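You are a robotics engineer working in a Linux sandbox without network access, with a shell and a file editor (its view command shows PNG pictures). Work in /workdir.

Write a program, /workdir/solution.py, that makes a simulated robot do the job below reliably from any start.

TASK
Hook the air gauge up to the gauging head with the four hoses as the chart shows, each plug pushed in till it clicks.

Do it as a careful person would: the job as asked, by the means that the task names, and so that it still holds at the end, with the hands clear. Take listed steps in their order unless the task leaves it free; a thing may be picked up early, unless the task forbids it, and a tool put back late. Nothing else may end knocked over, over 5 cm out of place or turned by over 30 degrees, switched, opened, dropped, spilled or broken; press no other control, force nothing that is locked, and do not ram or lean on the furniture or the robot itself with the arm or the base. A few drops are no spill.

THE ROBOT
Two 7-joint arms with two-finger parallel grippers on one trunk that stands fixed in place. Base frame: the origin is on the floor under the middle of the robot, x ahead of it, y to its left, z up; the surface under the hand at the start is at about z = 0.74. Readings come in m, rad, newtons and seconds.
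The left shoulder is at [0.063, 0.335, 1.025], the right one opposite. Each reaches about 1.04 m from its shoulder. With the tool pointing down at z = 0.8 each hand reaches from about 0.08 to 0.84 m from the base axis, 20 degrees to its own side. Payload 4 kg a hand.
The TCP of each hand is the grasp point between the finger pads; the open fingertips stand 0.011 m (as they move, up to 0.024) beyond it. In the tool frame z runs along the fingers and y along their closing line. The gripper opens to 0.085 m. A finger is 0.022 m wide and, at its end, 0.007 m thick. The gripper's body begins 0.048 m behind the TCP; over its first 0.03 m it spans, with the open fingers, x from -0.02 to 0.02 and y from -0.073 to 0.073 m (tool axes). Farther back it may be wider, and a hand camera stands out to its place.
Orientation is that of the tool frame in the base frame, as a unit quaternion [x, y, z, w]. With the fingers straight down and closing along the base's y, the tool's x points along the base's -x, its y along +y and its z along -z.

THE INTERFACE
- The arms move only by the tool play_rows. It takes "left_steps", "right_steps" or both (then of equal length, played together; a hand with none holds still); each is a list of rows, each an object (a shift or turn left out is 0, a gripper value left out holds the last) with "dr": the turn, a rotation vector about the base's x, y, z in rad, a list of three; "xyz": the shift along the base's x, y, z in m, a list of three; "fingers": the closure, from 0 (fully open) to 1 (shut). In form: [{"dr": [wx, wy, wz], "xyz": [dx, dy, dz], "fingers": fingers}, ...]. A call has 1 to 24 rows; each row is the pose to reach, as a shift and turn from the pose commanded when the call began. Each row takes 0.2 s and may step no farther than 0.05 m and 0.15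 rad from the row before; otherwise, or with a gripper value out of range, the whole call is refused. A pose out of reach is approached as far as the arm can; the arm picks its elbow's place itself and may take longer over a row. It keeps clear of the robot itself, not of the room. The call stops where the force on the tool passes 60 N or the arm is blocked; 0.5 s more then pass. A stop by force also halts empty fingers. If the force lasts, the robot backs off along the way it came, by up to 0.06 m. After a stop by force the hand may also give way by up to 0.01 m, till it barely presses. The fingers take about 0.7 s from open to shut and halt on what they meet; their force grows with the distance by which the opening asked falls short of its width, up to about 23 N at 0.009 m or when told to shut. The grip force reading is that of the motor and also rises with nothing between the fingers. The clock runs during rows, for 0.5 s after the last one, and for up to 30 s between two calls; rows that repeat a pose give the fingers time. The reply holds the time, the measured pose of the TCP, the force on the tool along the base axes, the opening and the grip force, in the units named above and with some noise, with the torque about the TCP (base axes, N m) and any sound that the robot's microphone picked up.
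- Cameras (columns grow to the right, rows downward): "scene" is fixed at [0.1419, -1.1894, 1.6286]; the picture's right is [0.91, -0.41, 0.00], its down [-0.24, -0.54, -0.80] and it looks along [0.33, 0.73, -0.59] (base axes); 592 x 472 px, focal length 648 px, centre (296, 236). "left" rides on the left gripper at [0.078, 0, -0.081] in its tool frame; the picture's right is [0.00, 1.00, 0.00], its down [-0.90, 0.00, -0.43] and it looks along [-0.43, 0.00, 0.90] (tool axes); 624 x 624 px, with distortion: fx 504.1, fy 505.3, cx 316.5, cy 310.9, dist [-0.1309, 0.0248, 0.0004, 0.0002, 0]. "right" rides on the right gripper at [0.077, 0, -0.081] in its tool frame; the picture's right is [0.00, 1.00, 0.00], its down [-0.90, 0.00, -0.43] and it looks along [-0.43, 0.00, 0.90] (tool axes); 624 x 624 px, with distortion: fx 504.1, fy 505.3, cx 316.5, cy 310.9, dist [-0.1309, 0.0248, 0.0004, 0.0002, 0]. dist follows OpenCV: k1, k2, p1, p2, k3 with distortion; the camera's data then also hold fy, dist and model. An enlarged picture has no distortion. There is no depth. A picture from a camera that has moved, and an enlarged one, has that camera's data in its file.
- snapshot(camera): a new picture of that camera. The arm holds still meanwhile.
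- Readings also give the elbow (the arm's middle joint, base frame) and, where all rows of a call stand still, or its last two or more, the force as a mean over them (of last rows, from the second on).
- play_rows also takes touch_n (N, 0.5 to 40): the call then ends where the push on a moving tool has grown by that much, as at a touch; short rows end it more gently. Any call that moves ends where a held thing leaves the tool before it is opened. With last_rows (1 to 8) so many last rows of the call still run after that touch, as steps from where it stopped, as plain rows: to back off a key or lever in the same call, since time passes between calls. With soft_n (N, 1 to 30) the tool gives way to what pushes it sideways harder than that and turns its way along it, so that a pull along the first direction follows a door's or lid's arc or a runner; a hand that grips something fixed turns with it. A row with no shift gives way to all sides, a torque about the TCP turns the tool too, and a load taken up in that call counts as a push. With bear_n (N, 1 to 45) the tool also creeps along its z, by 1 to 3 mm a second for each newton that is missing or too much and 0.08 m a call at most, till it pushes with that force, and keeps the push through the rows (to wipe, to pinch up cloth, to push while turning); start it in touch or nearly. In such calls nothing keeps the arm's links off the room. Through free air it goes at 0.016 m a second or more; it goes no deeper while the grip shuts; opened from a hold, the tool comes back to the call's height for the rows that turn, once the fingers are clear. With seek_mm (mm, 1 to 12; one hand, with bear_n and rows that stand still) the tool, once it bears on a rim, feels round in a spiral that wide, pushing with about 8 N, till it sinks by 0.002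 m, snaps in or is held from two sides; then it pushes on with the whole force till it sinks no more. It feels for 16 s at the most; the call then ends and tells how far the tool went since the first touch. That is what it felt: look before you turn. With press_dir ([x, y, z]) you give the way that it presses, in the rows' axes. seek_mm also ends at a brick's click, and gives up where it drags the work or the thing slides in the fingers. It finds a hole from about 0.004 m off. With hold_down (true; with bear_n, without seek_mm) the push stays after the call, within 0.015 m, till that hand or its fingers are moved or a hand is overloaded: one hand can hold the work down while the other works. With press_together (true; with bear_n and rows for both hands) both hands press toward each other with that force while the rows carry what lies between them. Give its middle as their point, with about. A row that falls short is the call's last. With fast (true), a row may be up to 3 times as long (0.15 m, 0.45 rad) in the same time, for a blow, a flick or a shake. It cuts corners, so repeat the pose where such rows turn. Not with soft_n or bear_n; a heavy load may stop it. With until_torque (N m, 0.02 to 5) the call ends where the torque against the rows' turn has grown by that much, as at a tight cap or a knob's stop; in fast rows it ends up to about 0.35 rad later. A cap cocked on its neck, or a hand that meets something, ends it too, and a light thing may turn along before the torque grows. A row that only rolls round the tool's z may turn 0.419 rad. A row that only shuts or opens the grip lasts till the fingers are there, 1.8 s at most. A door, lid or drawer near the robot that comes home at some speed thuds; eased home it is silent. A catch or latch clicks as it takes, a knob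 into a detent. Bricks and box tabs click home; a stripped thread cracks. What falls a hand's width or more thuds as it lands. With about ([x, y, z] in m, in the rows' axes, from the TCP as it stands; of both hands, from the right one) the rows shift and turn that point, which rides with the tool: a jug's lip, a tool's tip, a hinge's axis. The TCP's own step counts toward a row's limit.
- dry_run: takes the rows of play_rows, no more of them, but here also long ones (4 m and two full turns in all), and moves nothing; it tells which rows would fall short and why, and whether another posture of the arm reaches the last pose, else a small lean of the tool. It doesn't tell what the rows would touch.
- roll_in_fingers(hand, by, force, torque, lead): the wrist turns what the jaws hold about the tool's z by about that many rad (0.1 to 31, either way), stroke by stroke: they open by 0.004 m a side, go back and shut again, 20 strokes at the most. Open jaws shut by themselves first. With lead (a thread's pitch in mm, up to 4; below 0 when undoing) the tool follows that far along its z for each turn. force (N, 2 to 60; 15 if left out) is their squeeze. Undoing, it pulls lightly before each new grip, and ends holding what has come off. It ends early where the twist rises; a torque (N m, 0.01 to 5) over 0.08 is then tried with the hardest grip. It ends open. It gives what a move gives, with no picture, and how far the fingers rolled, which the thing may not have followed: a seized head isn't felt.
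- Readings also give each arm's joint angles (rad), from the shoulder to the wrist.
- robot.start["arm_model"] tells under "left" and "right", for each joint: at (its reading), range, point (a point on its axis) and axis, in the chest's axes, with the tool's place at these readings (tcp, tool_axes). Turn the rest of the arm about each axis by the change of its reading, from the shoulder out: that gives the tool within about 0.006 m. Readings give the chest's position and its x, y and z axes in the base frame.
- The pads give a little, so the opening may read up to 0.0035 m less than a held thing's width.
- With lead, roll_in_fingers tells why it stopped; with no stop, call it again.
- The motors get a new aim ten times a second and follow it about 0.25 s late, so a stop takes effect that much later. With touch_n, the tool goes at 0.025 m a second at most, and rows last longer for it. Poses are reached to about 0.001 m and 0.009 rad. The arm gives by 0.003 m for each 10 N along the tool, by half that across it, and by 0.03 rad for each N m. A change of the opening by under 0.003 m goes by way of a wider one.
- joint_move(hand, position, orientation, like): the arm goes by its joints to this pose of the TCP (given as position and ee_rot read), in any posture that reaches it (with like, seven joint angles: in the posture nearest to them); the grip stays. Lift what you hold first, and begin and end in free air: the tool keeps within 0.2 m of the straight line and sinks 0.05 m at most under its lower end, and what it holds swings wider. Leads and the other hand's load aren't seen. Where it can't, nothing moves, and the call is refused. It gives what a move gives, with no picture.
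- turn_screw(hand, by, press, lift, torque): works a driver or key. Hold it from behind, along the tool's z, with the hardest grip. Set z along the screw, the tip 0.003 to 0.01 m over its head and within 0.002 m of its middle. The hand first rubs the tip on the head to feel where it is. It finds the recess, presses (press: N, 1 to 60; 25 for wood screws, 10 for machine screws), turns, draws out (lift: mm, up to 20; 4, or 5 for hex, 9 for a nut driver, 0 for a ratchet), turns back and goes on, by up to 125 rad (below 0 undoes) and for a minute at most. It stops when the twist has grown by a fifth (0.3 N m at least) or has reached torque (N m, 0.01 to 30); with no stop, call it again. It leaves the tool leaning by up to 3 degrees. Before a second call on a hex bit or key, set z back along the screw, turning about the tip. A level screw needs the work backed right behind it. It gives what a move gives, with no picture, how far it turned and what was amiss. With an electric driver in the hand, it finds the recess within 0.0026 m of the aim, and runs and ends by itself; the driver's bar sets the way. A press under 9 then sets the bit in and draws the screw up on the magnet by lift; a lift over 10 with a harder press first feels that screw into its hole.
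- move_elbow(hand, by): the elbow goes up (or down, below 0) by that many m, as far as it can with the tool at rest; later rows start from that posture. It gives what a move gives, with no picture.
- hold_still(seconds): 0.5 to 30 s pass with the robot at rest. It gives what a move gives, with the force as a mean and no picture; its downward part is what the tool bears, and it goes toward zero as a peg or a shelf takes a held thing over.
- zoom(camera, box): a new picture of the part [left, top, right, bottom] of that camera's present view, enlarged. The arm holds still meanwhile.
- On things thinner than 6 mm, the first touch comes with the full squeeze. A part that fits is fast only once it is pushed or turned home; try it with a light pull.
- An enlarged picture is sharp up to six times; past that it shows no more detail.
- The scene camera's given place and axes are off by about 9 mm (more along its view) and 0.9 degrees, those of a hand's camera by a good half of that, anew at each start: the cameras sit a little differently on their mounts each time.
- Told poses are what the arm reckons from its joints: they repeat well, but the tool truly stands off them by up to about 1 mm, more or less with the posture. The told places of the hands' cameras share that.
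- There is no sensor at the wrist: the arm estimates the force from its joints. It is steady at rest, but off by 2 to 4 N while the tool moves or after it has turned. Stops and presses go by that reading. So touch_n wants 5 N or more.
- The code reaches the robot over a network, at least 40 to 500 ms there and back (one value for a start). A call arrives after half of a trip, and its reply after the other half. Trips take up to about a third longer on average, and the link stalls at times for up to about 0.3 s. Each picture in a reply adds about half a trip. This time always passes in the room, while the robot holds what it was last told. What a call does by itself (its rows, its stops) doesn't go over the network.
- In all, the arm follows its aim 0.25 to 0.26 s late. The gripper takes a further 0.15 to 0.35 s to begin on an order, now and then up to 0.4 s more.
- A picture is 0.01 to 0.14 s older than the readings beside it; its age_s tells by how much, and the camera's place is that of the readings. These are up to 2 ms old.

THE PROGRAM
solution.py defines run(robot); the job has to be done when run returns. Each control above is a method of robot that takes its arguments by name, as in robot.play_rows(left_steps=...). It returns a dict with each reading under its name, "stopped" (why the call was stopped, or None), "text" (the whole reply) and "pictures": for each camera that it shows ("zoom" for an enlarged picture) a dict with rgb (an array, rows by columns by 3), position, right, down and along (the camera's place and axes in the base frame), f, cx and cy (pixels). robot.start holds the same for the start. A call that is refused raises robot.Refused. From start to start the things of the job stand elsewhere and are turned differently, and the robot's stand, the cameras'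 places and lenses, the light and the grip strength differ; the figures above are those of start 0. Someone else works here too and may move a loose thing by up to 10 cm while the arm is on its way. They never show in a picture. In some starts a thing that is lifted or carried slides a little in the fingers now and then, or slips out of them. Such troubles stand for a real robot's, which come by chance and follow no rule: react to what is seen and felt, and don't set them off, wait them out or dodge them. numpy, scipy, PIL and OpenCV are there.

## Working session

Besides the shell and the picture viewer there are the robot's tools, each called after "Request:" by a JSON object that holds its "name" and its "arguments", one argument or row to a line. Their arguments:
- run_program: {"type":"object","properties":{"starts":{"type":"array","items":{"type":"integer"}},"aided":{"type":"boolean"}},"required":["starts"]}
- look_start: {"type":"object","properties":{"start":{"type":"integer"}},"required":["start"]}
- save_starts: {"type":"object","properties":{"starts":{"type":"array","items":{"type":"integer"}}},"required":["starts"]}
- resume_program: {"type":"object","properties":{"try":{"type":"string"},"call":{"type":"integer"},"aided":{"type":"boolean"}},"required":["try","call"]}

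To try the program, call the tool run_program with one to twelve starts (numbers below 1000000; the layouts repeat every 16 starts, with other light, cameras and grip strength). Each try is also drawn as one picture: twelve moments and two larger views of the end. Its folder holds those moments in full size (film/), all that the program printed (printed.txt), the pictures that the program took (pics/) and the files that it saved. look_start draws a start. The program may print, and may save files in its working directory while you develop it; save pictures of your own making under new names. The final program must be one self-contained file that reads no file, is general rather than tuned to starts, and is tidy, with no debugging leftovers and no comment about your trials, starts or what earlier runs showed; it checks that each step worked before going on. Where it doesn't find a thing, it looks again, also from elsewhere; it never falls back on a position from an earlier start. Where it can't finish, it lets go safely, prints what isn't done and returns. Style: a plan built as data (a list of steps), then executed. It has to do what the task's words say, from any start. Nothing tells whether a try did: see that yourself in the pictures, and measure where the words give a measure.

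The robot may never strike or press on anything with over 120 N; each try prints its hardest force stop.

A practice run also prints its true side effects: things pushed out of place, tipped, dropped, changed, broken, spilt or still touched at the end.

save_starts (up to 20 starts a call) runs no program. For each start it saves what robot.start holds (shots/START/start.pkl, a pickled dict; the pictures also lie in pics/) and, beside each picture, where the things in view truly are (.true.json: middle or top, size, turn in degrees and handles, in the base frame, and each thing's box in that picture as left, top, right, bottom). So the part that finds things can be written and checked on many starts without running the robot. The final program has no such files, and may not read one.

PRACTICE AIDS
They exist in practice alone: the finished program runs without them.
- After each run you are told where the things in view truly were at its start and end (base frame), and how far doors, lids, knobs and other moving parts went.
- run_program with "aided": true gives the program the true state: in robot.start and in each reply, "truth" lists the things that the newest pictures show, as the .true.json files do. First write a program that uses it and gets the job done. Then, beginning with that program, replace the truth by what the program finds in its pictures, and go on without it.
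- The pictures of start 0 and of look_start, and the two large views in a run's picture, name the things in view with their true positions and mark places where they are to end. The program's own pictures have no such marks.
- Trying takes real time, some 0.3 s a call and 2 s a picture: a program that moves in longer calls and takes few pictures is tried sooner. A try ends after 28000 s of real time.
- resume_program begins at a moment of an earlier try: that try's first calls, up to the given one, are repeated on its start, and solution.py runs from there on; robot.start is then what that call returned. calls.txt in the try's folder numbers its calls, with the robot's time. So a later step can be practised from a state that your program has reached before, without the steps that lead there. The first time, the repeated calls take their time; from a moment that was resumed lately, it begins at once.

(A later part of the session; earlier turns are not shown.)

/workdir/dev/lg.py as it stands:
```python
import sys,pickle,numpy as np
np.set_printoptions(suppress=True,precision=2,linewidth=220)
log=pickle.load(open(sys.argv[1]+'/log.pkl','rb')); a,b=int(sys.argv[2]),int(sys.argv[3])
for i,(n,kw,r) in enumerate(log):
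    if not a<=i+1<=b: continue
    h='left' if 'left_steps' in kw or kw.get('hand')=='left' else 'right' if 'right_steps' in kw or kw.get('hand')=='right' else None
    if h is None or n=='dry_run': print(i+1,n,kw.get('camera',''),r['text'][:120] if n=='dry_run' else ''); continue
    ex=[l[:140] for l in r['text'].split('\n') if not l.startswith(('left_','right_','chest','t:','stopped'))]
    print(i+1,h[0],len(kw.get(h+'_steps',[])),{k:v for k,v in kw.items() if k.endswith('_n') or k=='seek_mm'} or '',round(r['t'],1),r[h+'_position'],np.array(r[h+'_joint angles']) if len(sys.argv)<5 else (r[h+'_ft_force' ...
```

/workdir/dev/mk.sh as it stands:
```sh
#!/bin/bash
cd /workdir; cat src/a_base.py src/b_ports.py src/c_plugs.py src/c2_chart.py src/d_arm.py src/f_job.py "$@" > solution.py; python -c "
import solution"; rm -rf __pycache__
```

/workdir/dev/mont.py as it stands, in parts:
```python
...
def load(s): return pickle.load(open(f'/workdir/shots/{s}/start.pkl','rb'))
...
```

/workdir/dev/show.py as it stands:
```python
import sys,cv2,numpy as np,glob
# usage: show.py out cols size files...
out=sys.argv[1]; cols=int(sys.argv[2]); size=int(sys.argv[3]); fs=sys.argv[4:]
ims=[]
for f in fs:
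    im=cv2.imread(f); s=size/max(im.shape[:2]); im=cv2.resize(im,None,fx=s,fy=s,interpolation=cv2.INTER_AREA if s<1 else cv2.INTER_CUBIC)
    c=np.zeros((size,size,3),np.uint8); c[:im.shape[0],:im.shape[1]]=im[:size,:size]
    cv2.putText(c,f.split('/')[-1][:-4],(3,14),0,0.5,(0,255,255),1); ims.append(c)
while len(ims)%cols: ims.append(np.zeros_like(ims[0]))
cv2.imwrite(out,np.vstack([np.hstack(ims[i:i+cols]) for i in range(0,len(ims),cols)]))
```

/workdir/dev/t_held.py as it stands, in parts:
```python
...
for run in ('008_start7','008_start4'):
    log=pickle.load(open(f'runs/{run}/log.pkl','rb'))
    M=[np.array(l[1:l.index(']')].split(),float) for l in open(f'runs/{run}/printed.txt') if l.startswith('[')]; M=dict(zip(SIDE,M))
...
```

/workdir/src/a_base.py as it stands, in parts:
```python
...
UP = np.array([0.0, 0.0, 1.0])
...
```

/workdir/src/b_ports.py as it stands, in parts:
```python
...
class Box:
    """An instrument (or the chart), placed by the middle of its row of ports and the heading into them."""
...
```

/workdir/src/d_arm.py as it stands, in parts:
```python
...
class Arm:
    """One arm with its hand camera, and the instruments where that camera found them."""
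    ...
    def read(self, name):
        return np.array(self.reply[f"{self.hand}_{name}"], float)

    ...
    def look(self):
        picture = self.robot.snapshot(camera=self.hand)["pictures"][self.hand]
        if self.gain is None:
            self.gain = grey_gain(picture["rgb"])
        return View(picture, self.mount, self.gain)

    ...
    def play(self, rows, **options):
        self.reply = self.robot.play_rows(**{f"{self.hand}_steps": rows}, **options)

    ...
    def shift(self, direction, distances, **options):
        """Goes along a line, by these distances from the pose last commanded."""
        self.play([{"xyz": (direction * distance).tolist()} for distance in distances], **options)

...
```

```bash
cd /workdir; awk -F'[][ ]' '$2>=60 && $2<=400' runs/010_start27/notes.txt | cut -c1-200 | grep -v -e relax -e enter -e held -e push -e "grip 0"; ls runs/010_start27/pics | grep png | sed -n 20,80p | tr '\n' ' '
```

```text
[77 145] order {'red': set(), 'yellow': set(), 'green': set(), 'blue': set()} {'red': ([ 0.5226, -0.1964,  0.7472]), 'green': ([ 0.715 , -0.4075,  0.747 ]), 'yellow': ([0.6431, 0.2228, 0.7478]), 'blue
[77 145] STEP red hose into port C of the head
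[86 163] find right (0.38, 0.12, 0.0) [(([ 0.5022, -0.2565,  0.7473]), (-0.33), (0.9)), (([ 0.5228, -0.1963,  0.7471]), (-0.33), (0.91))]
[91 170] hover [ 0.5223 -0.1961  0.7476] -0.33 0.99
[106 194] inspect Link(colour='red', box='head', index=2) ((0.0001), (0.87))
[106 194] STEP red hose into port 1 of the gauge
[109 198] find right (0.38, 0.12, 0.0) [(([ 0.52  , -0.2749,  0.7472]), (-0.38), (0.88))]
[113 204] hover [ 0.5201 -0.2748  0.7478] -0.37 0.99
[129 230] inspect Link(colour='red', box='gauge', index=0) ((-0.0003), (0.88))
[129 230] STEP yellow hose into port 3 of the gauge
[139 249] find left (0.38, 0.12, 0.0) [(([0.6434, 0.2229, 0.7472]), (0.53), (0.93)), (([0.6105, 0.2775, 0.7468]), (0.49), (0.46))]
[142 254] tug 28 [16, 17, 18, 19, 20, 21, 22, 23, 24] ((2.2800000000000002), ([0.4832, 0.1246, 0.7635]), ([0.31  , 0.2246, 0.7755]), (0.0), (16, (1.0), (1.0)))
[155 282] find left (0.38, 0.4, 0.0) []
[159 288] find left (0.38, 0.12, 0.0) [(([0.4958, 0.2522, 0.7478]), (0.33), (0.52))]
[163 294] find left (0.6, 0.44, 0.0) []
[167 300] find left (0.38, -0.14, 0.0) []
[176 318] find right (0.38, -0.14, 0.0) []
[179 322] find right (0.38, 0.12, 0.0) []
[183 328] find right (0.38, 0.4, 0.0) []
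[185 330] find right (0.6, 0.44, 0.0) []
[192 342] find left (0.36, 0.24, -0.6) [(([0.4963, 0.2558, 0.7472]), (-0.32), (0.46))]
[195 347] find left (0.42, 0.56, 0.3) []
[199 353] find left (0.5, 0.54, -0.6) []
[201 356] find left (0.7, 0.46, -0.3) []
[206 365] find right (0.36, 0.24, -0.6) []
[210 371] find right (0.7, 0.46, -0.3) []
[213 375] find right (0.5, 0.54, -0.6) []
[216 379] find right (0.42, 0.56, 0.3) []
[223 390] take left gone
[226 394] find left (0.38, 0.4, 0.0) []
[229 398] find left (0.38, 0.12, 0.0) []
[232 403] find left (0.6, 0.44, 0.0) []
[236 409] find left (0.38, -0.14, 0.0) []
[245 426] find right (0.38, -0.14, 0.0) []
[248 431] find right (0.38, 0.12, 0.0) []
[252 436] find right (0.38, 0.4, 0.0) []
[254 439] find right (0.6, 0.44, 0.0) []
[260 450] find left (0.36, 0.24, -0.6) []
[263 454] find left (0.42, 0.56, 0.3) []
[266 459] find left (0.5, 0.54, -0.6) []
[269 463] find left (0.7, 0.46, -0.3) []
[276 475] find right (0.36, 0.24, -0.6) []
[279 480] find right (0.7, 0.46, -0.3) [(([ 0.9836, -0.5116,  0.7472]), (1.5), (0.48))]
[281 484] find right (0.5, 0.54, -0.6) []
[284 488] find right (0.42, 0.56, 0.3) []
[284 488] STEP yellow hose into port D of the head
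[287 492] find left (0.38, 0.4, 0.0) []
[292 500] find left (0.38, 0.12, 0.0) [(([0.4957, 0.2526, 0.7477]), (0.33), (0.46))]
[295 505] find left (0.6, 0.44, 0.0) []
[300 515] find left (0.38, -0.14, 0.0) []
[311 534] find right (0.38, -0.14, 0.0) []
[314 538] find right (0.38, 0.12, 0.0) []
[318 543] find right (0.38, 0.4, 0.0) []
[320 546] find right (0.6, 0.44, 0.0) []
[326 556] find left (0.36, 0.24, -0.6) []
[329 561] find left (0.42, 0.56, 0.3) []
[333 567] find left (0.5, 0.54, -0.6) []
[335 570] find left (0.7, 0.46, -0.3) []
[342 581] find right (0.36, 0.24, -0.6) []
[345 585] find right (0.7, 0.46, -0.3) []
[347 588] find right (0.5, 0.54, -0.6) []
[350 592] find right (0.42, 0.56, 0.3) []
[356 602] take left gone
[359 606] find left (0.38, 0.4, 0.0) []
[362 610] find left (0.38, 0.12, 0.0) []
[365 615] find left (0.6, 0.44, 0.0) []
[369 622] find left (0.38, -0.14, 0.0) []
[378 640] find right (0.38, -0.14, 0.0) []
[381 645] find right (0.38, 0.12, 0.0) []
[385 650] find right (0.38, 0.4, 0.0) []
[387 653] find right (0.6, 0.44, 0.0) []
[393 664] find left (0.36, 0.24, -0.6) []
[396 669] find left (0.42, 0.56, 0.3) []
[399 673] find left (0.5, 0.54, -0.6) []
064_right.png 066_right.png 069_right.png 072_right.png 075_right.png 079_right.png 083_right.png 090_left.png 094_left.png 097_left.png 108_right.png 114_right.png 123_zoom.png 131_right.png 135_right.png 139_right.png 149_zoom.png 157_right.png 168_left.png 172_left.png 187_left.png 191_left.png 195_left.png 200_left.png 210_right.png 213_right.png 217_right.png 220_right.png 227_left.png 230_left.png 235_left.png 237_left.png 242_right.png 247_right.png 250_right.png 253_right.png 260_left.png 264_left.png 267_left.png 270_left.png 274_left.png 284_right.png 287_right.png 292_right.png 294_right.png 300_left.png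 303_left.png 307_left.png 310_left.png 317_right.png 320_right.png 323_right.png 326_right.png 329_left.png 334_left.png 337_left.png 343_left.png 354_right.png 358_right.png 362_right.png 364_right.png 
```

```bash
cd /workdir; python dev/show.py /tmp/a.png 4 470 runs/010_start24/pics/{238_right,246_right,262_right,284_right,303_right,343_right,383_right,389_right}.png;  python dev/show.py /tmp/b.png 3 620 runs/010_start27/pics/{168_left,172_left,187_left,191_left,227_left,260_left}.png
```

```text
(no output)
```

View /tmp/a.png

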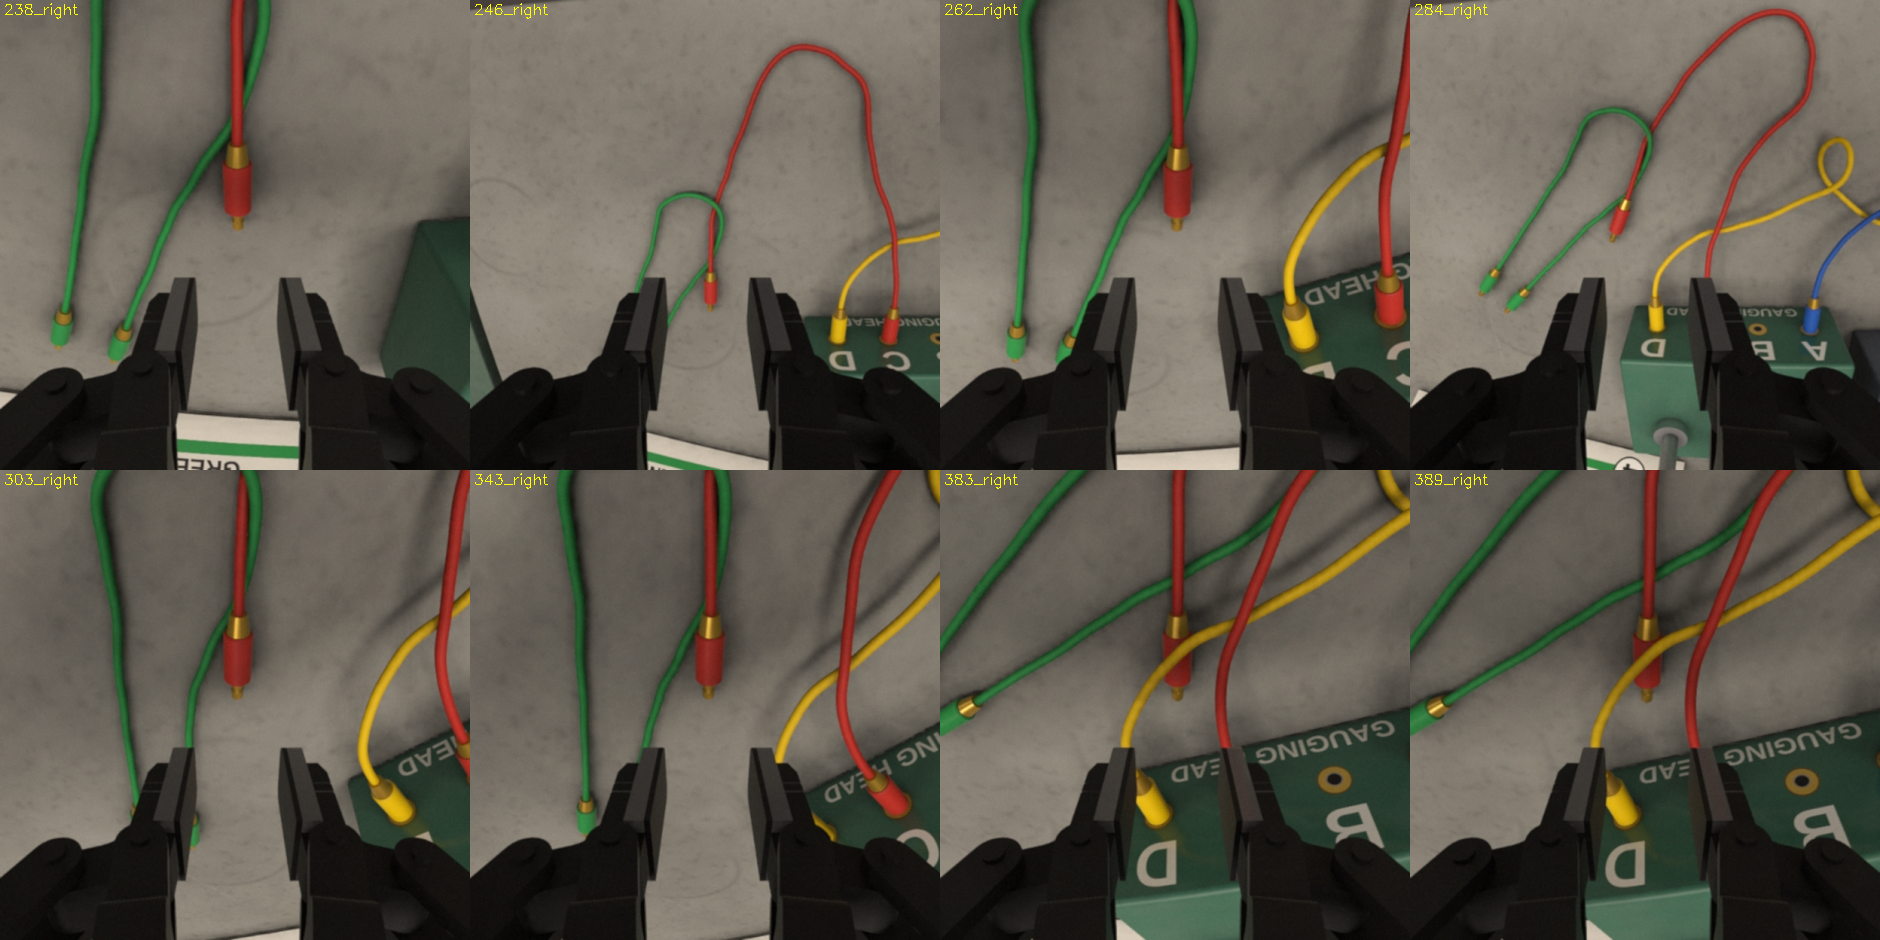

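View /tmp/b.png

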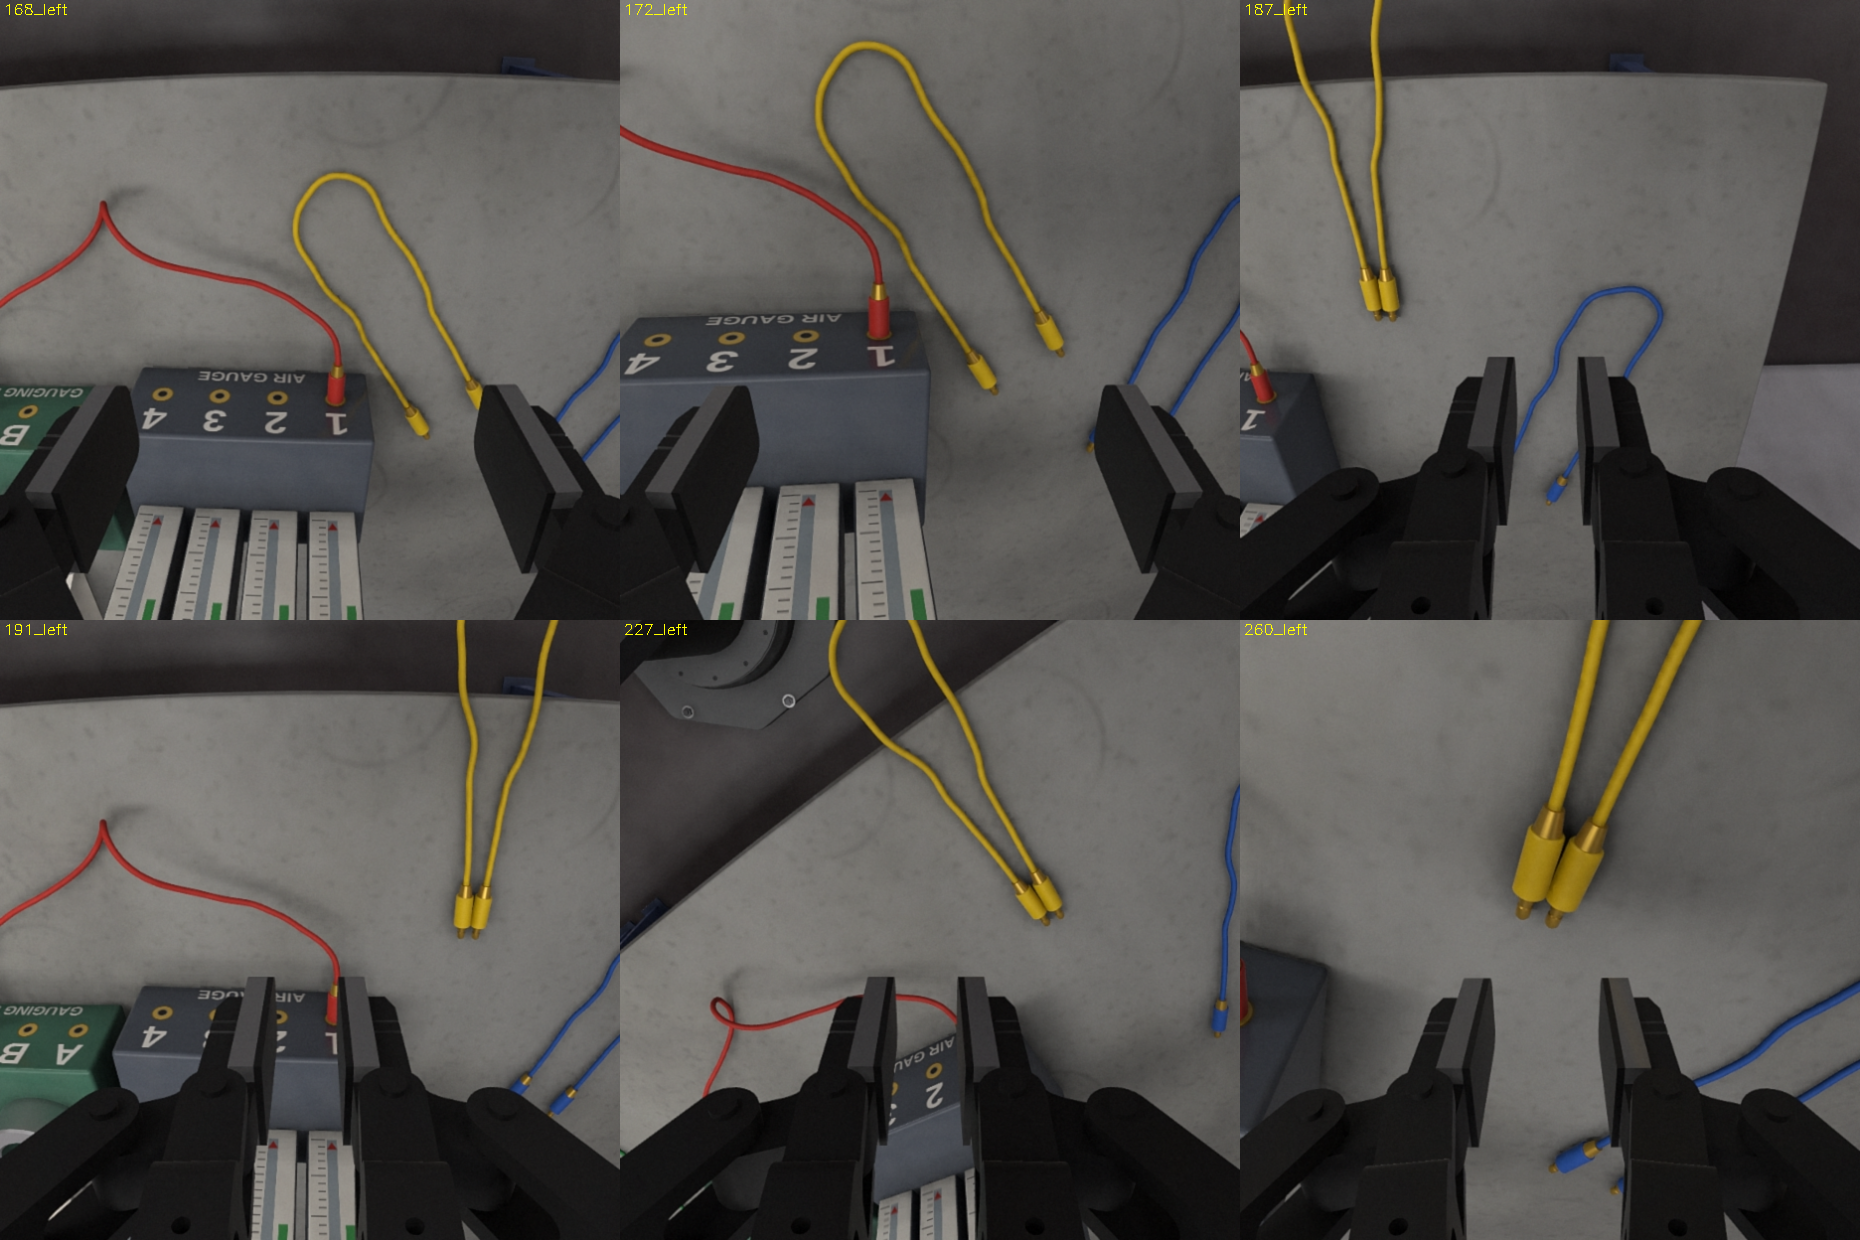

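```bash
cd /workdir; cat > dev/pk.py <<'E'
import sys,pickle,cv2,numpy as np
# pk.py out cols size run:call ...  -> the newest picture at or before that call
out=sys.argv[1]; cols=int(sys.argv[2]); size=int(sys.argv[3]); ims=[]; cur=None
for a in sys.argv[4:]:
    run,calls=a.split(':')
    L=pickle.load(open(f'runs/{run}/log.pkl','rb'))
    for c in calls.split(','):
        c=int(c)
        while not (L[c-1][0] in('snapshot','zoom')): c-=1
        p=list(L[c-1][2]['pictures'].values())[0]
        im=cv2.resize(np.ascontiguousarray(p['rgb'][...,::-1]),(size,size),interpolation=cv2.INTER_AREA)
        cv2.putText(im,f'{run[4:]}:{c}',(3,14),0,0.5,(0,255,255),1); ims.append(im)
    del L
while len(ims)%cols: ims.append(np.zeros_like(ims[0]))
cv2.imwrite(out,np.vstack([np.hstack(ims[i:i+cols]) for i in range(0,len(ims),cols)]))
E
python dev/pk.py /tmp/a.png 5 380 009_start7:108 009_start0:113,132 010_start17:163 010_start18:216,219,235 010_start21:134,155,270,273,292,295 010_start26:164,186 010_start28:160,163 010_start29:109,113 010_start22:90
python - <<'E'
import pickle,glob,numpy as np
for f in sorted(glob.glob('runs/010*/log.pkl')):
    L=pickle.load(open(f,'rb')); last={}; ev=[]
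    first_touch=next(i for i,e in enumerate(L) if e[1].get('touch_n'))
    for i,e in enumerate(L):
        for t in e[2].get('truth',[]):
            n=t['name']
            if 'plug' in n: continue
            c=np.array(t['centre'])
            if n in last and np.linalg.norm(c-last[n])>0.004 and ('hose' not in n or i<first_touch): ev.append((i+1,n,np.round(c-last[n],3).tolist()))
            last[n]=c
    print(f[5:16],first_touch,ev, [n for n in last if 'hose' not in n])
E
```

```text
010_start17 86 [] ['gauging head', 'air gauge', 'hook-up chart']
010_start18 96 [] ['gauging head', 'air gauge', 'hook-up chart']
010_start19 83 [] ['gauging head', 'air gauge', 'hook-up chart']
010_start20 87 [] ['gauging head', 'air gauge', 'hook-up chart']
010_start21 87 [] ['gauging head', 'shell box', 'air gauge', 'hook-up chart']
010_start22 78 [] ['gauging head', 'air gauge', 'hook-up chart']
010_start24 84 [] ['gauging head', 'air gauge', 'hook-up chart']
010_start25 87 [] ['gauging head', 'air gauge', 'hook-up chart']
010_start26 92 [] ['gauging head', 'air gauge', 'hook-up chart']
010_start27 93 [] ['gauging head', 'air gauge', 'hook-up chart']
010_start28 87 [] ['gauging head', 'air gauge', 'hook-up chart']
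010_start29 86 [] ['gauging head', 'air gauge', 'hook-up chart']
```

View /tmp/a.png

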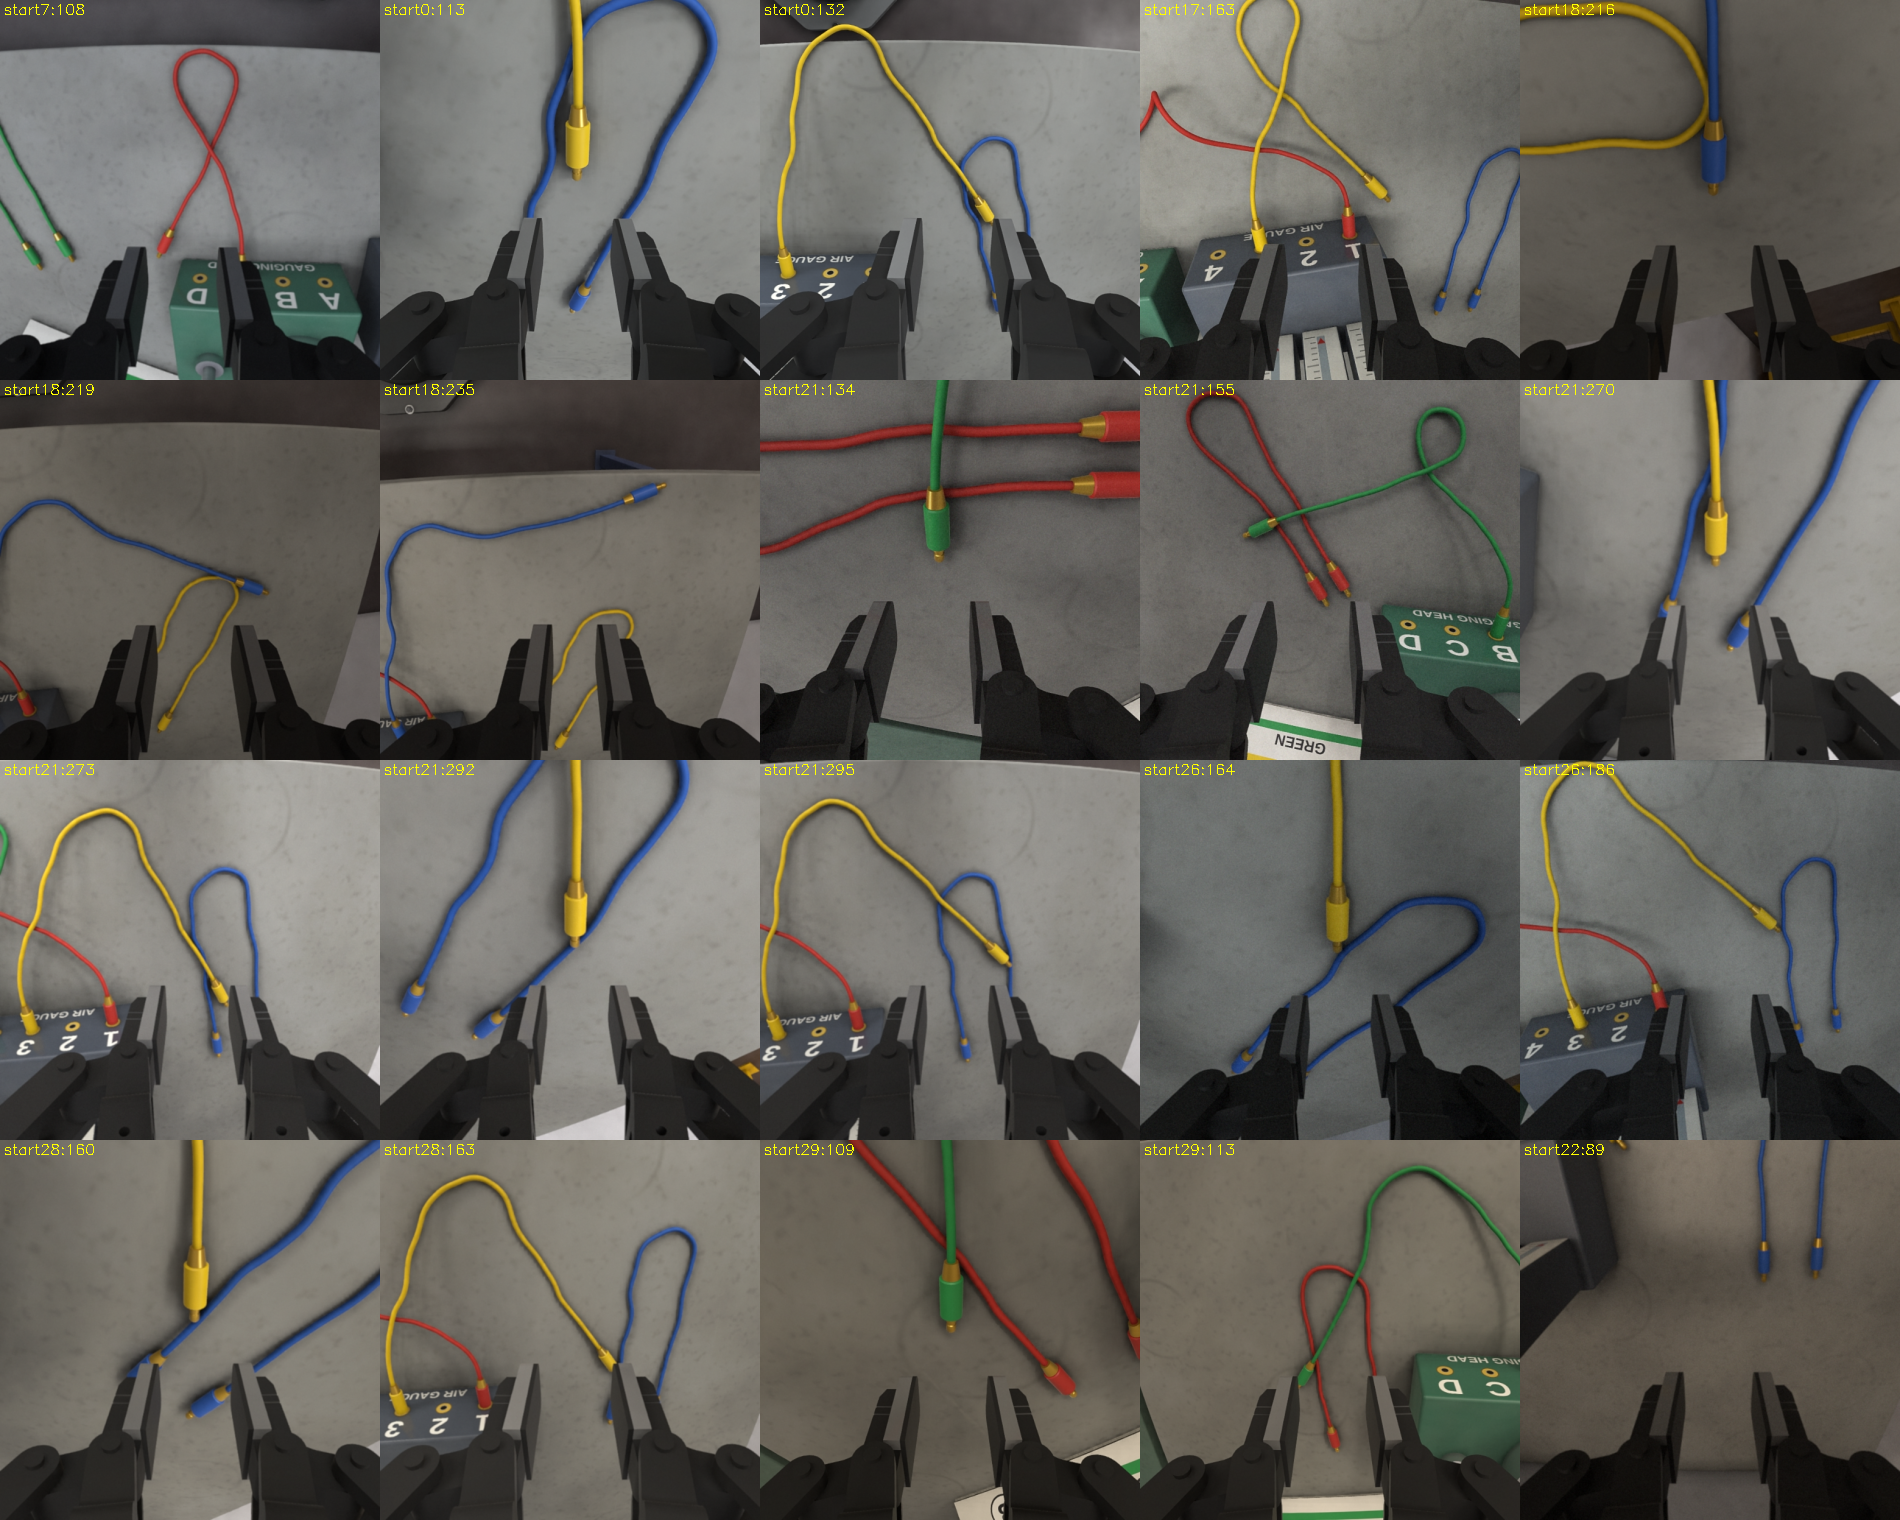

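```bash
cd /workdir; sed -n '240,247p' runs/010_start19/calls.txt | cut -c1-150; awk -F'[][ ]' '$2>=236 && $2<=248' runs/010_start19/notes.txt | cut -c1-200; grep survey runs/010_start19/notes.txt | cut -c1-220; grep -h -A1 -e "enter" runs/010_start{19,24,25}/notes.txt | grep -v '^--' | cut -d' ' -f3- | paste - - | cut -c1-120
```

```text
240 459.9 s play_rows
241 460.2 s zoom
242 462.6 s play_rows
243 464.8 s play_rows
244 466.8 s play_rows
245 468.9 s play_rows
246 470.1 s play_rows
247 472.1 s play_rows
[236 452] grip 0.0016619494430252235 0.0139 21.8
[236 452] take left held
[241 460] held [-4.0256  1.1969 21.7548] 1.1 0.88 [ 0.0489  0.3112 -0.3603] 0.0
[243 465] enter 0.0063 [-4.8 -1.3  1.7] False
[244 467] push 0.0012 [-17.6   4.9   6.4] None
[245 469] push -0.0019 [-18.6   4.8   6.6] snap
[246 470] relax [-5.5  1.2 -0.2]
[4 36] STEP survey with the left camera
[25 68] survey 9 [-0.0006  0.0012 -0.0066  0.0079 -0.0019 -0.0063] 0.0005571013018680078 {'head': (([ 0.5938, -0.1127,  0.7804]), (-0.127)), 'gauge': (([0.6127, 0.135 , 0.7804]), (-0.156))}
[25 68] STEP survey with the right camera
[50 110] survey 9 [ 0.0002 -0.0051 -0.0056  0.0074  0.0051 -0.0068] 0.0005877380960762866 {'gauge': (([0.6147, 0.1344, 0.7801]), (-0.156)), 'head': (([ 0.5958, -0.1133,  0.7801]), (-0.127))}
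enter 0.0062 [-6.4  0.5  2.2] False	push 0.0001 [-15.3   3.5   5.3] snap
enter 0.0064 [-4.5  1.6  1.9] False	push -0.0001 [-13.1   6.6   3.3] snap
enter 0.0061 [-5.8  0.   1.8] False	push -0.0005 [-12.6  -1.1   3.6] snap
enter 0.0068 [-4.4  0.   1.5] False	push 0.0001 [-12.8  -3.7   2.5] snap
enter 0.0061 [-5.8 -0.6  2. ] False	push -0.0002 [-15.   -1.1   4.9] snap
enter 0.0067 [-5.9 -2.8  2.2] False	push 0.0 [-12.3  -6.    3.2] snap
enter 0.0063 [-4.8 -1.3  1.7] False	push 0.0012 [-17.6   4.9   6.4] None
enter 0.0062 [-4.3  1.3  3.3] False	push 0.0001 [-13.1   5.2   4.3] snap
enter 0.0067 [-5.4  0.5  0.7] False	push -0.0002 [-12.6   0.5   3.9] snap
enter 0.0066 [-5.9 -0.2  1.6] False	push 0.0001 [-11.    5.1   3.4] snap
enter 0.0066 [-6.5 -0.4  1.9] False	push -0.0004 [-11.   -1.4   3.3] snap
enter 0.0055 [-4.4  0.9 -0.8] False	push -0.0008 [-10.6   1.5   1.6] snap
enter 0.0057 [-3.3  0.6 -0.6] False	push -0.0007 [-12.8  -2.9   5.1] snap
enter 0.0056 [-3.5 -1.2  2.9] False	push -0.001 [-9.5 -3.7  2.8] snap
enter 0.0053 [-6.9 -2.   2.4] False	push -0.0007 [-8.9 -5.2  3.4] snap
enter 0.0057 [-5.1 -0.9  1. ] False	push -0.0007 [-12.2  -0.5   2.9] snap
enter 0.0064 [-5.3 -4.3  2.5] False	push 0.0002 [-12.5  -4.3   5.4] snap
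enter 0.0057 [-5.6  0.1  0.4] False	push -0.0007 [-13.6   2.2   3.6] snap
enter 0.006 [-4.4  3.7  2.4] False	push -0.0007 [-11.5   5.7   5.6] snap
enter 0.0059 [-6.   0.5  1.3] False	push -0.0004 [-11.9  -1.7   0.9] snap
enter 0.0059 [-3.8 -2.2  3.4] False	push -0.0003 [-12.3  -4.4   3. ] snap
enter 0.0059 [-4.4  0.   1.5] False	push -0.0003 [-13.8  -0.2   3.5] snap
enter 0.0061 [-4.4  2.6  1.9] False	push -0.0003 [-11.6   4.6   5.7] snap
```

```bash
cd /workdir; cat > dev/x1.py <<'E'

def run(robot):
    np.set_printoptions(suppress=True, precision=2, linewidth=250)
    arm = Arm(robot, "left")
    box = Box("head", [0.5938, -0.1127, 0.7804], -0.127)
    p0, a0 = arm.pose
    box = min([box, Box("gauge", [0.6127, 0.135, 0.7804], -0.156)], key=lambda b: abs(b.middle[1]-p0[1]))
    B = np.array([box.inward, box.leftward, UP])
    def show(tag):
        p, a = arm.pose
        print(tag, 'pos', B @ (p - p0) * 1000, 'rot', B @ Rot.from_matrix(a @ a0.T).as_rotvec() * 1000, 'F', B @ arm.read('ft_force'), 'T', B @ arm.read('wrist_torque'), arm.reply.get('heard'))
    show('start')
    arm.shift(box.inward, np.arange(0.002, 0.0101, 0.002)); show('enter')
    for target in (6, 8, 10, 12, 13, 14, 15, 16, 17, 18, 19, 20):
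        d = (target * box.inward + arm.read('ft_force')) / 2800
        p, a = arm.pose
        r = 0.7 * Rot.from_matrix(a0 @ a.T).as_rotvec()
        arm.play([{"xyz": d.tolist(), "dr": r.tolist()}] * 3); show('T%d' % target)
        if arm.reply.get('heard'): break
E
dev/mk.sh dev/x1.py
```

```text
(no output)
```

Request:
{"name": "resume_program", "arguments": {
  "try": "010_start19",
  "call": 242
}}

```text
start 19: the program ran to its end; ended at 476 s after 9 calls; force stops 0; side effects: ag blue hose b is still touched; picture: runs/011_start19/film.png
truly, at the start (base frame, m): red hose middle [0.588, -0.286, 0.743]; red plug middle [0.733, -0.322, 0.747], turned -116.0 degrees; red plug middle [0.705, -0.379, 0.747], turned -116.0 degrees; blue hose middle [0.616, 0.469, 0.743]; blue plug middle [0.763, 0.44, 0.747], turned -114.0 degrees; blue plug middle [0.737, 0.381, 0.747], turned -114.0 degrees; yellow hose middle [0.495, 0.283, 0.743]; yellow plug middle [0.636, 0.331, 0.747], turned -84.0 degrees; yellow plug middle [0.644, 0.268, 0.747], turned -84.0 degrees; green hose middle [0.459, -0.422, 0.743]; green plug middle [0.605, -0.385, 0.747], turned -88.0 degrees; green plug middle [0.606, -0.449, 0.747], turned -88.0 degrees; gauging head middle [0.663, -0.122, 0.816], turned -97.0 degrees
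truly, at the end (base frame, m): red hose middle [0.492, 0.047, 0.773]; red plug middle [0.578, -0.136, 0.78], turned -98.0 degrees; red plug middle [0.612, 0.211, 0.78], turned -98.0 degrees; blue hose middle [0.467, 0.271, 0.751]; blue plug middle [0.6, 0.399, 0.747], turned -63.0 degrees; yellow hose middle [0.5, -0.029, 0.761]; yellow plug middle [0.596, 0.111, 0.78], turned -97.0 degrees; yellow plug middle [0.572, -0.186, 0.78], turned -98.0 degrees; green hose middle [0.459, 0.01, 0.757]; air gauge middle [0.682, 0.124, 0.9], turned -99.0 degrees; gauging head middle [0.663, -0.122, 0.816], turned -97.0 degrees
start pos [0. 0. 0.] rot [0. 0. 0.] F [-0.7   1.21 -2.4 ] T [-0.45 -0.13 -0.04] None
enter pos [ 8.71 -0.05  0.9 ] rot [1.83 2.13 0.22] F [-2.15 -1.15 -1.1 ] T [-0.09  0.11  0.06] None
T6 pos [ 9.42 -0.04  1.  ] rot [ 2.07  2.15 -1.76] F [-5.19 -1.12  1.4 ] T [0.03 0.05 0.  ] None
T8 pos [ 9.73 -0.09  1.2 ] rot [-0.7   5.92  1.92] F [-5.09  0.21  0.2 ] T [-0.02  0.09 -0.02] None
T10 pos [10.72  0.07  0.6 ] rot [-2.37  1.81  1.72] F [-7.39  1.27  0.5 ] T [-0.22  0.18 -0.12] None
T12 pos [10.82  0.08  0.5 ] rot [-4.35  1.65  1.47] F [-9.13  0.79  1.1 ] T [-0.18  0.14 -0.15] None
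T13 pos [11.43  0.08  0.9 ] rot [3.34 8.22 0.4 ] F [-11.44   0.63   1.2 ] T [-0.09  0.16 -0.2 ] None
T14 pos [11.53  0.09  0.7 ] rot [ 3.89  4.28 -1.53] F [-12.49   0.87   0.8 ] T [-0.05  0.2  -0.12] None
T15 pos [13.22  0.26  0.4 ] rot [-1.17 -4.32 -4.32] F [-9.53  0.12 -1.2 ] T [-0.14  0.17 -0.21] None
T16 pos [15.49  0.01  0.8 ] rot [-4.44 -0.34  3.47] F [-12.36   0.08   1.5 ] T [-0.19  0.17 -0.22] snap
```

```bash
cd /workdir; awk -F'[][ ]' '$2>=338 && $2<=362' runs/010_start21/notes.txt | cut -c1-200; python dev/lg.py runs/010_start21 347 356 f | cut -c1-130;  awk -F'[][ ]' '$2>=76 && $2<=104' runs/010_start22/notes.txt | cut -c1-250;  python dev/lg.py runs/010_start22 80 90 f | cut -c1-130; python dev/pk.py /tmp/a.png 3 500 010_start21:348,353 010_start22:93
```

```text
[338 555] hover [0.6095 0.3876 0.7491] 0.16 0.97
[343 564] grip 0.0008619494430252006 0.014 42.3
[343 564] take left held
[348 572] held [-3.3791  0.5843 20.3201] 0.7 0.83 [-0.0101  0.2046  0.1497] 0.0
[350 577] enter 0.0107 [0.4 2.8 2.3] True
[353 580] held [-3.0433  0.3969 21.6912] 1.9 0.83 [-0.0062  0.1264  0.0363] 0.0
[355 584] enter 0.0063 [-5.7  1.9  1.2] False
[356 586] push 0.0002 [-13.6   2.4   6.6] snap
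[357 587] relax [-4.3 -1.2 -1.3]
[360 590] inspect Link(colour='blue', box='gauge', index=1) ((0.0004), (0.85))
[360 590] STEP blue hose into port A of the head
347 l 4  571.8 [0.464, 0.1925, 0.7995] ([-0.1, 0.4, 0.0], [-0.04, -0.01, -0.2], 0.014)  ["left joints allow a turn about the tool'
348 zoom left 
349 l 5  574.7 [0.4899, 0.1919, 0.7994] ([-1.4, 0.0, 0.5], [0.01, -0.31, -0.25], 0.014)  ["left joints allow a turn about the tool
350 l 6 {'touch_n': 12} 576.6 [0.4942, 0.1932, 0.8003] ([0.4, 2.8, 2.3], [-0.01, 0.08, 0.12], 0.014) stopped in row 6 (left hand):
351 l 8  578.8 [0.4623, 0.1908, 0.7995] ([0.6, 0.6, -0.6], [0.02, 0.3, 0.26], 0.014)  ["left joints allow a turn about the tool's 
352 l 3  580.0 [0.4639, 0.1917, 0.7992] ([1.5, -0.4, -0.4], [0.01, 0.38, 0.23], 0.014)  ["left joints allow a turn about the tool'
353 zoom left 
354 l 5  582.3 [0.4887, 0.1931, 0.8004] ([1.0, -0.9, -0.9], [0.03, 0.26, 0.33], 0.014)  ["left joints allow a turn about the tool'
355 l 6 {'touch_n': 12} 584.3 [0.4992, 0.1936, 0.8011] ([-5.7, 1.9, 1.2], [-0.16, -0.07, -0.16], 0.014)  ["left joints allow a tur
356 l 6 {'touch_n': 30} 586.1 [0.5055, 0.1937, 0.8013] ([-13.6, 2.4, 6.6], [-0.02, 0.22, 0.04], 0.014)  ["left joints allow a turn
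[76 157] hover [0.6354 0.4342 0.7481] 0.32 0.95
[81 168] grip 0.0012619494430252676 0.014 42.0
[81 168] take left held
[84 173] !STOP stopped in row 1 (left hand): the held thing left the tool; the commanded pose is now the measured one
[84 173] !heard thud
[89 179] find left (0.6, 0.44, 0.0) []
[91 182] find left (0.38, 0.4, 0.0) [(([0.4911, 0.3259, 0.7471]), (0.67), (0.99)), (([0.4523, 0.3463, 0.7472]), (0.5), (0.98))]
[94 186] hover [0.452  0.3464 0.7477] 0.5 0.97
[99 198] grip 0.0014619494430252455 0.014 42.0
[99 198] take left held
[103 204] held [-3.7817 -0.3942 23.0466] 1.2 0.82 [-0.0091  0.117  -0.0315] 0.0
80 l 1  166.2 [0.6283, 0.4315, 0.7668] ([-0.3, -0.6, -0.2], [-0.07, 0.05, 0.04], 0.0283)  ["left joints allow a turn about the too
81 l 1  167.6 [0.6282, 0.4316, 0.7668] ([-0.2, -0.5, 0.0], [-0.07, 0.02, 0.03], 0.014)  ["left joints allow a turn about the tool'
82 l 6  169.8 [0.5185, 0.432, 0.8701] ([0.2, 1.0, -1.5], [0.03, 0.03, -0.04], 0.014)  ["left joints allow a turn about the tool's 
83 l 6  171.8 [0.424, 0.321, 0.8697] ([-0.2, 2.1, 0.1], [-0.32, 0.0, -0.22], 0.0)  ["left joints allow a turn about the tool's z o
84 l 8  172.7 [0.4242, 0.3199, 0.8698] ([0.1, 0.1, -0.8], [0.02, -0.04, -0.11], 0.0) stopped in row 1 (left hand): the held thing 
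85 l 1  174.3 [0.4241, 0.3209, 0.8696] ([0.1, 0.4, -1.6], [-0.01, -0.16, -0.14], 0.028)  ["left joints allow a turn about the tool
86 l 3  175.8 [0.424, 0.3209, 0.88] ([-0.4, 1.2, -1.6], [-0.26, -0.15, -0.27], 0.028)  ["left joints allow a turn about the tool's
87 l 6  177.8 [0.5748, 0.4231, 1.0083] ([-2.2, 1.3, -1.1], [-0.07, -0.46, -0.06], 0.028)  ["left joints allow a turn about the too
88 l 3  179.2 [0.6002, 0.4402, 1.0301] ([-2.3, -0.6, -1.2], [0.22, -0.37, 0.0], 0.028)  ["left joints allow a turn about the tool'
89 snapshot left 
90 l 8  182.2 [0.38, 0.3995, 1.0298] ([-1.4, 0.6, -0.2], [-0.04, -0.21, -0.15], 0.028)  ["left joints allow a turn about the tool'
```

View /tmp/a.png

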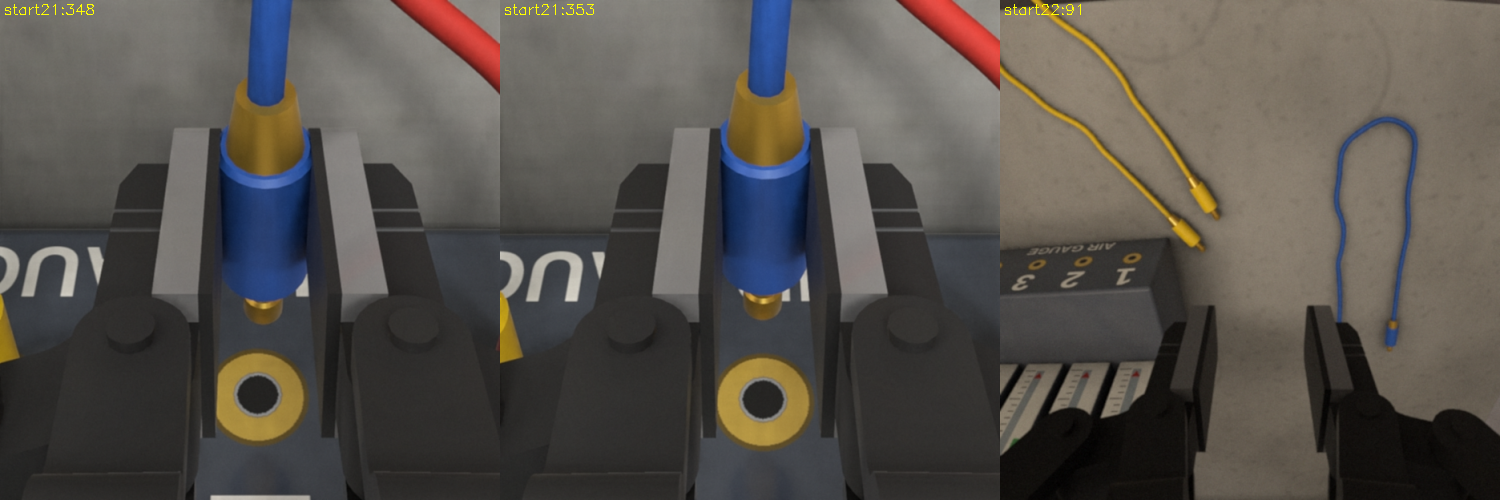

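```bash
cd /workdir; python - <<'E'
import re,glob,numpy as np
np.set_printoptions(precision=0,suppress=True)
for f in sorted(glob.glob('runs/009*/notes.txt')+glob.glob('runs/010*/notes.txt')):
    L=open(f).read().split('\n')
    nums=lambda s:[float(x) for x in re.findall(r'-?\d+\.\d*',s)]
    for i,l in enumerate(L):
        if '] tug' in l:
            b=next(x for x in L[i::-1] if '] find' in x and '[((' in x); a=next(x for x in L[i:] if '] find' in x and '[((' in x)
            b=nums(b[b.index('[(('):]); a=nums(a[a.index('[(('):]); t=nums(l[l.index('(('):]); k=re.findall(r'\((\d+), \(',l)[0]
            print(f[9:16],'k',k,'plug',np.array(b[:2])*1e3,b[3],'grip',np.array(t[1:3])*1e3,'by',(np.array(t[4:6])-t[1:3])*1e3,'turn',t[7],'-> moved',(np.array(a[:2])-b[:2])*1e3,'yaw',a[3])
E
```

```text
start0/ k 7 plug [478. 287.] 0.53 grip [396. 233.] by [ -70. -121.] turn 0.0 -> moved [ -73. -108.] yaw 0.71
start7/ k 2 plug [ 617. -245.] -0.38 grip [ 572. -226.] by [-43.  25.] turn 0.0 -> moved [-36.  15.] yaw -0.81
start17 k 2 plug [440. 176.] 0.75 grip [404. 143.] by [-43.  25.] turn 0.0 -> moved [-58.  33.] yaw 1.18
start18 k 6 plug [520. 471.] 1.12 grip [483. 390.] by [-140.    0.] turn 0.0 -> moved [-168.  -19.] yaw 1.92
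start18 k 2 plug [352. 452.] 1.92 grip [367. 412.] by [47. 78.] turn -0.7 -> moved [93. 19.] yaw 1.57
start21 k 5 plug [ 402. -316.] -1.14 grip [ 376. -243.] by [  0. 140.] turn 0.0 -> moved [ -4. 137.] yaw -1.3
start21 k 11 plug [514. 387.] 0.45 grip [391. 324.] by [-44.  76.] turn 0.7 -> moved [-61.  40.] yaw 0.77
start21 k 2 plug [453. 427.] 0.77 grip [418. 394.] by [ -70. -121.] turn 0.0 -> moved [ -72. -122.] yaw 0.77
start24 k 10 plug [ 509. -284.] -0.01 grip [ 381. -269.] by [-70. 121.] turn 0.0 -> moved [-78.  88.] yaw -0.35
start24 k 9 plug [ 430. -195.] -0.35 grip [ 321. -151.] by [ 2. 51.] turn -0.7 -> moved [-25.  13.] yaw -0.62
start24 k 9 plug [ 405. -182.] -0.62 grip [ 319. -102.] by [ 0. 50.] turn 0.0 -> moved [-9. 41.] yaw -0.66
start24 k 9 plug [ 396. -142.] -0.66 grip [309. -63.] by [24. 42.] turn 0.7 -> moved [54. 20.] yaw -0.24
start26 k 2 plug [404. 276.] 0.85 grip [371. 240.] by [-43. -25.] turn 0.0 -> moved [-45. -25.] yaw 0.93
start27 k 16 plug [643. 223.] 0.53 grip [483. 125.] by [-173.  100.] turn 0.0 -> moved [-148.   29.] yaw 0.33
start28 k 2 plug [591. 312.] 0.6 grip [550. 284.] by [-43. -25.] turn 0.0 -> moved [-43. -26.] yaw 0.6
start29 k 5 plug [ 570. -361.] -0.49 grip [ 500. -325.] by [   0. -140.] turn 0.0 -> moved [-37. -87.] yaw -0.93
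```

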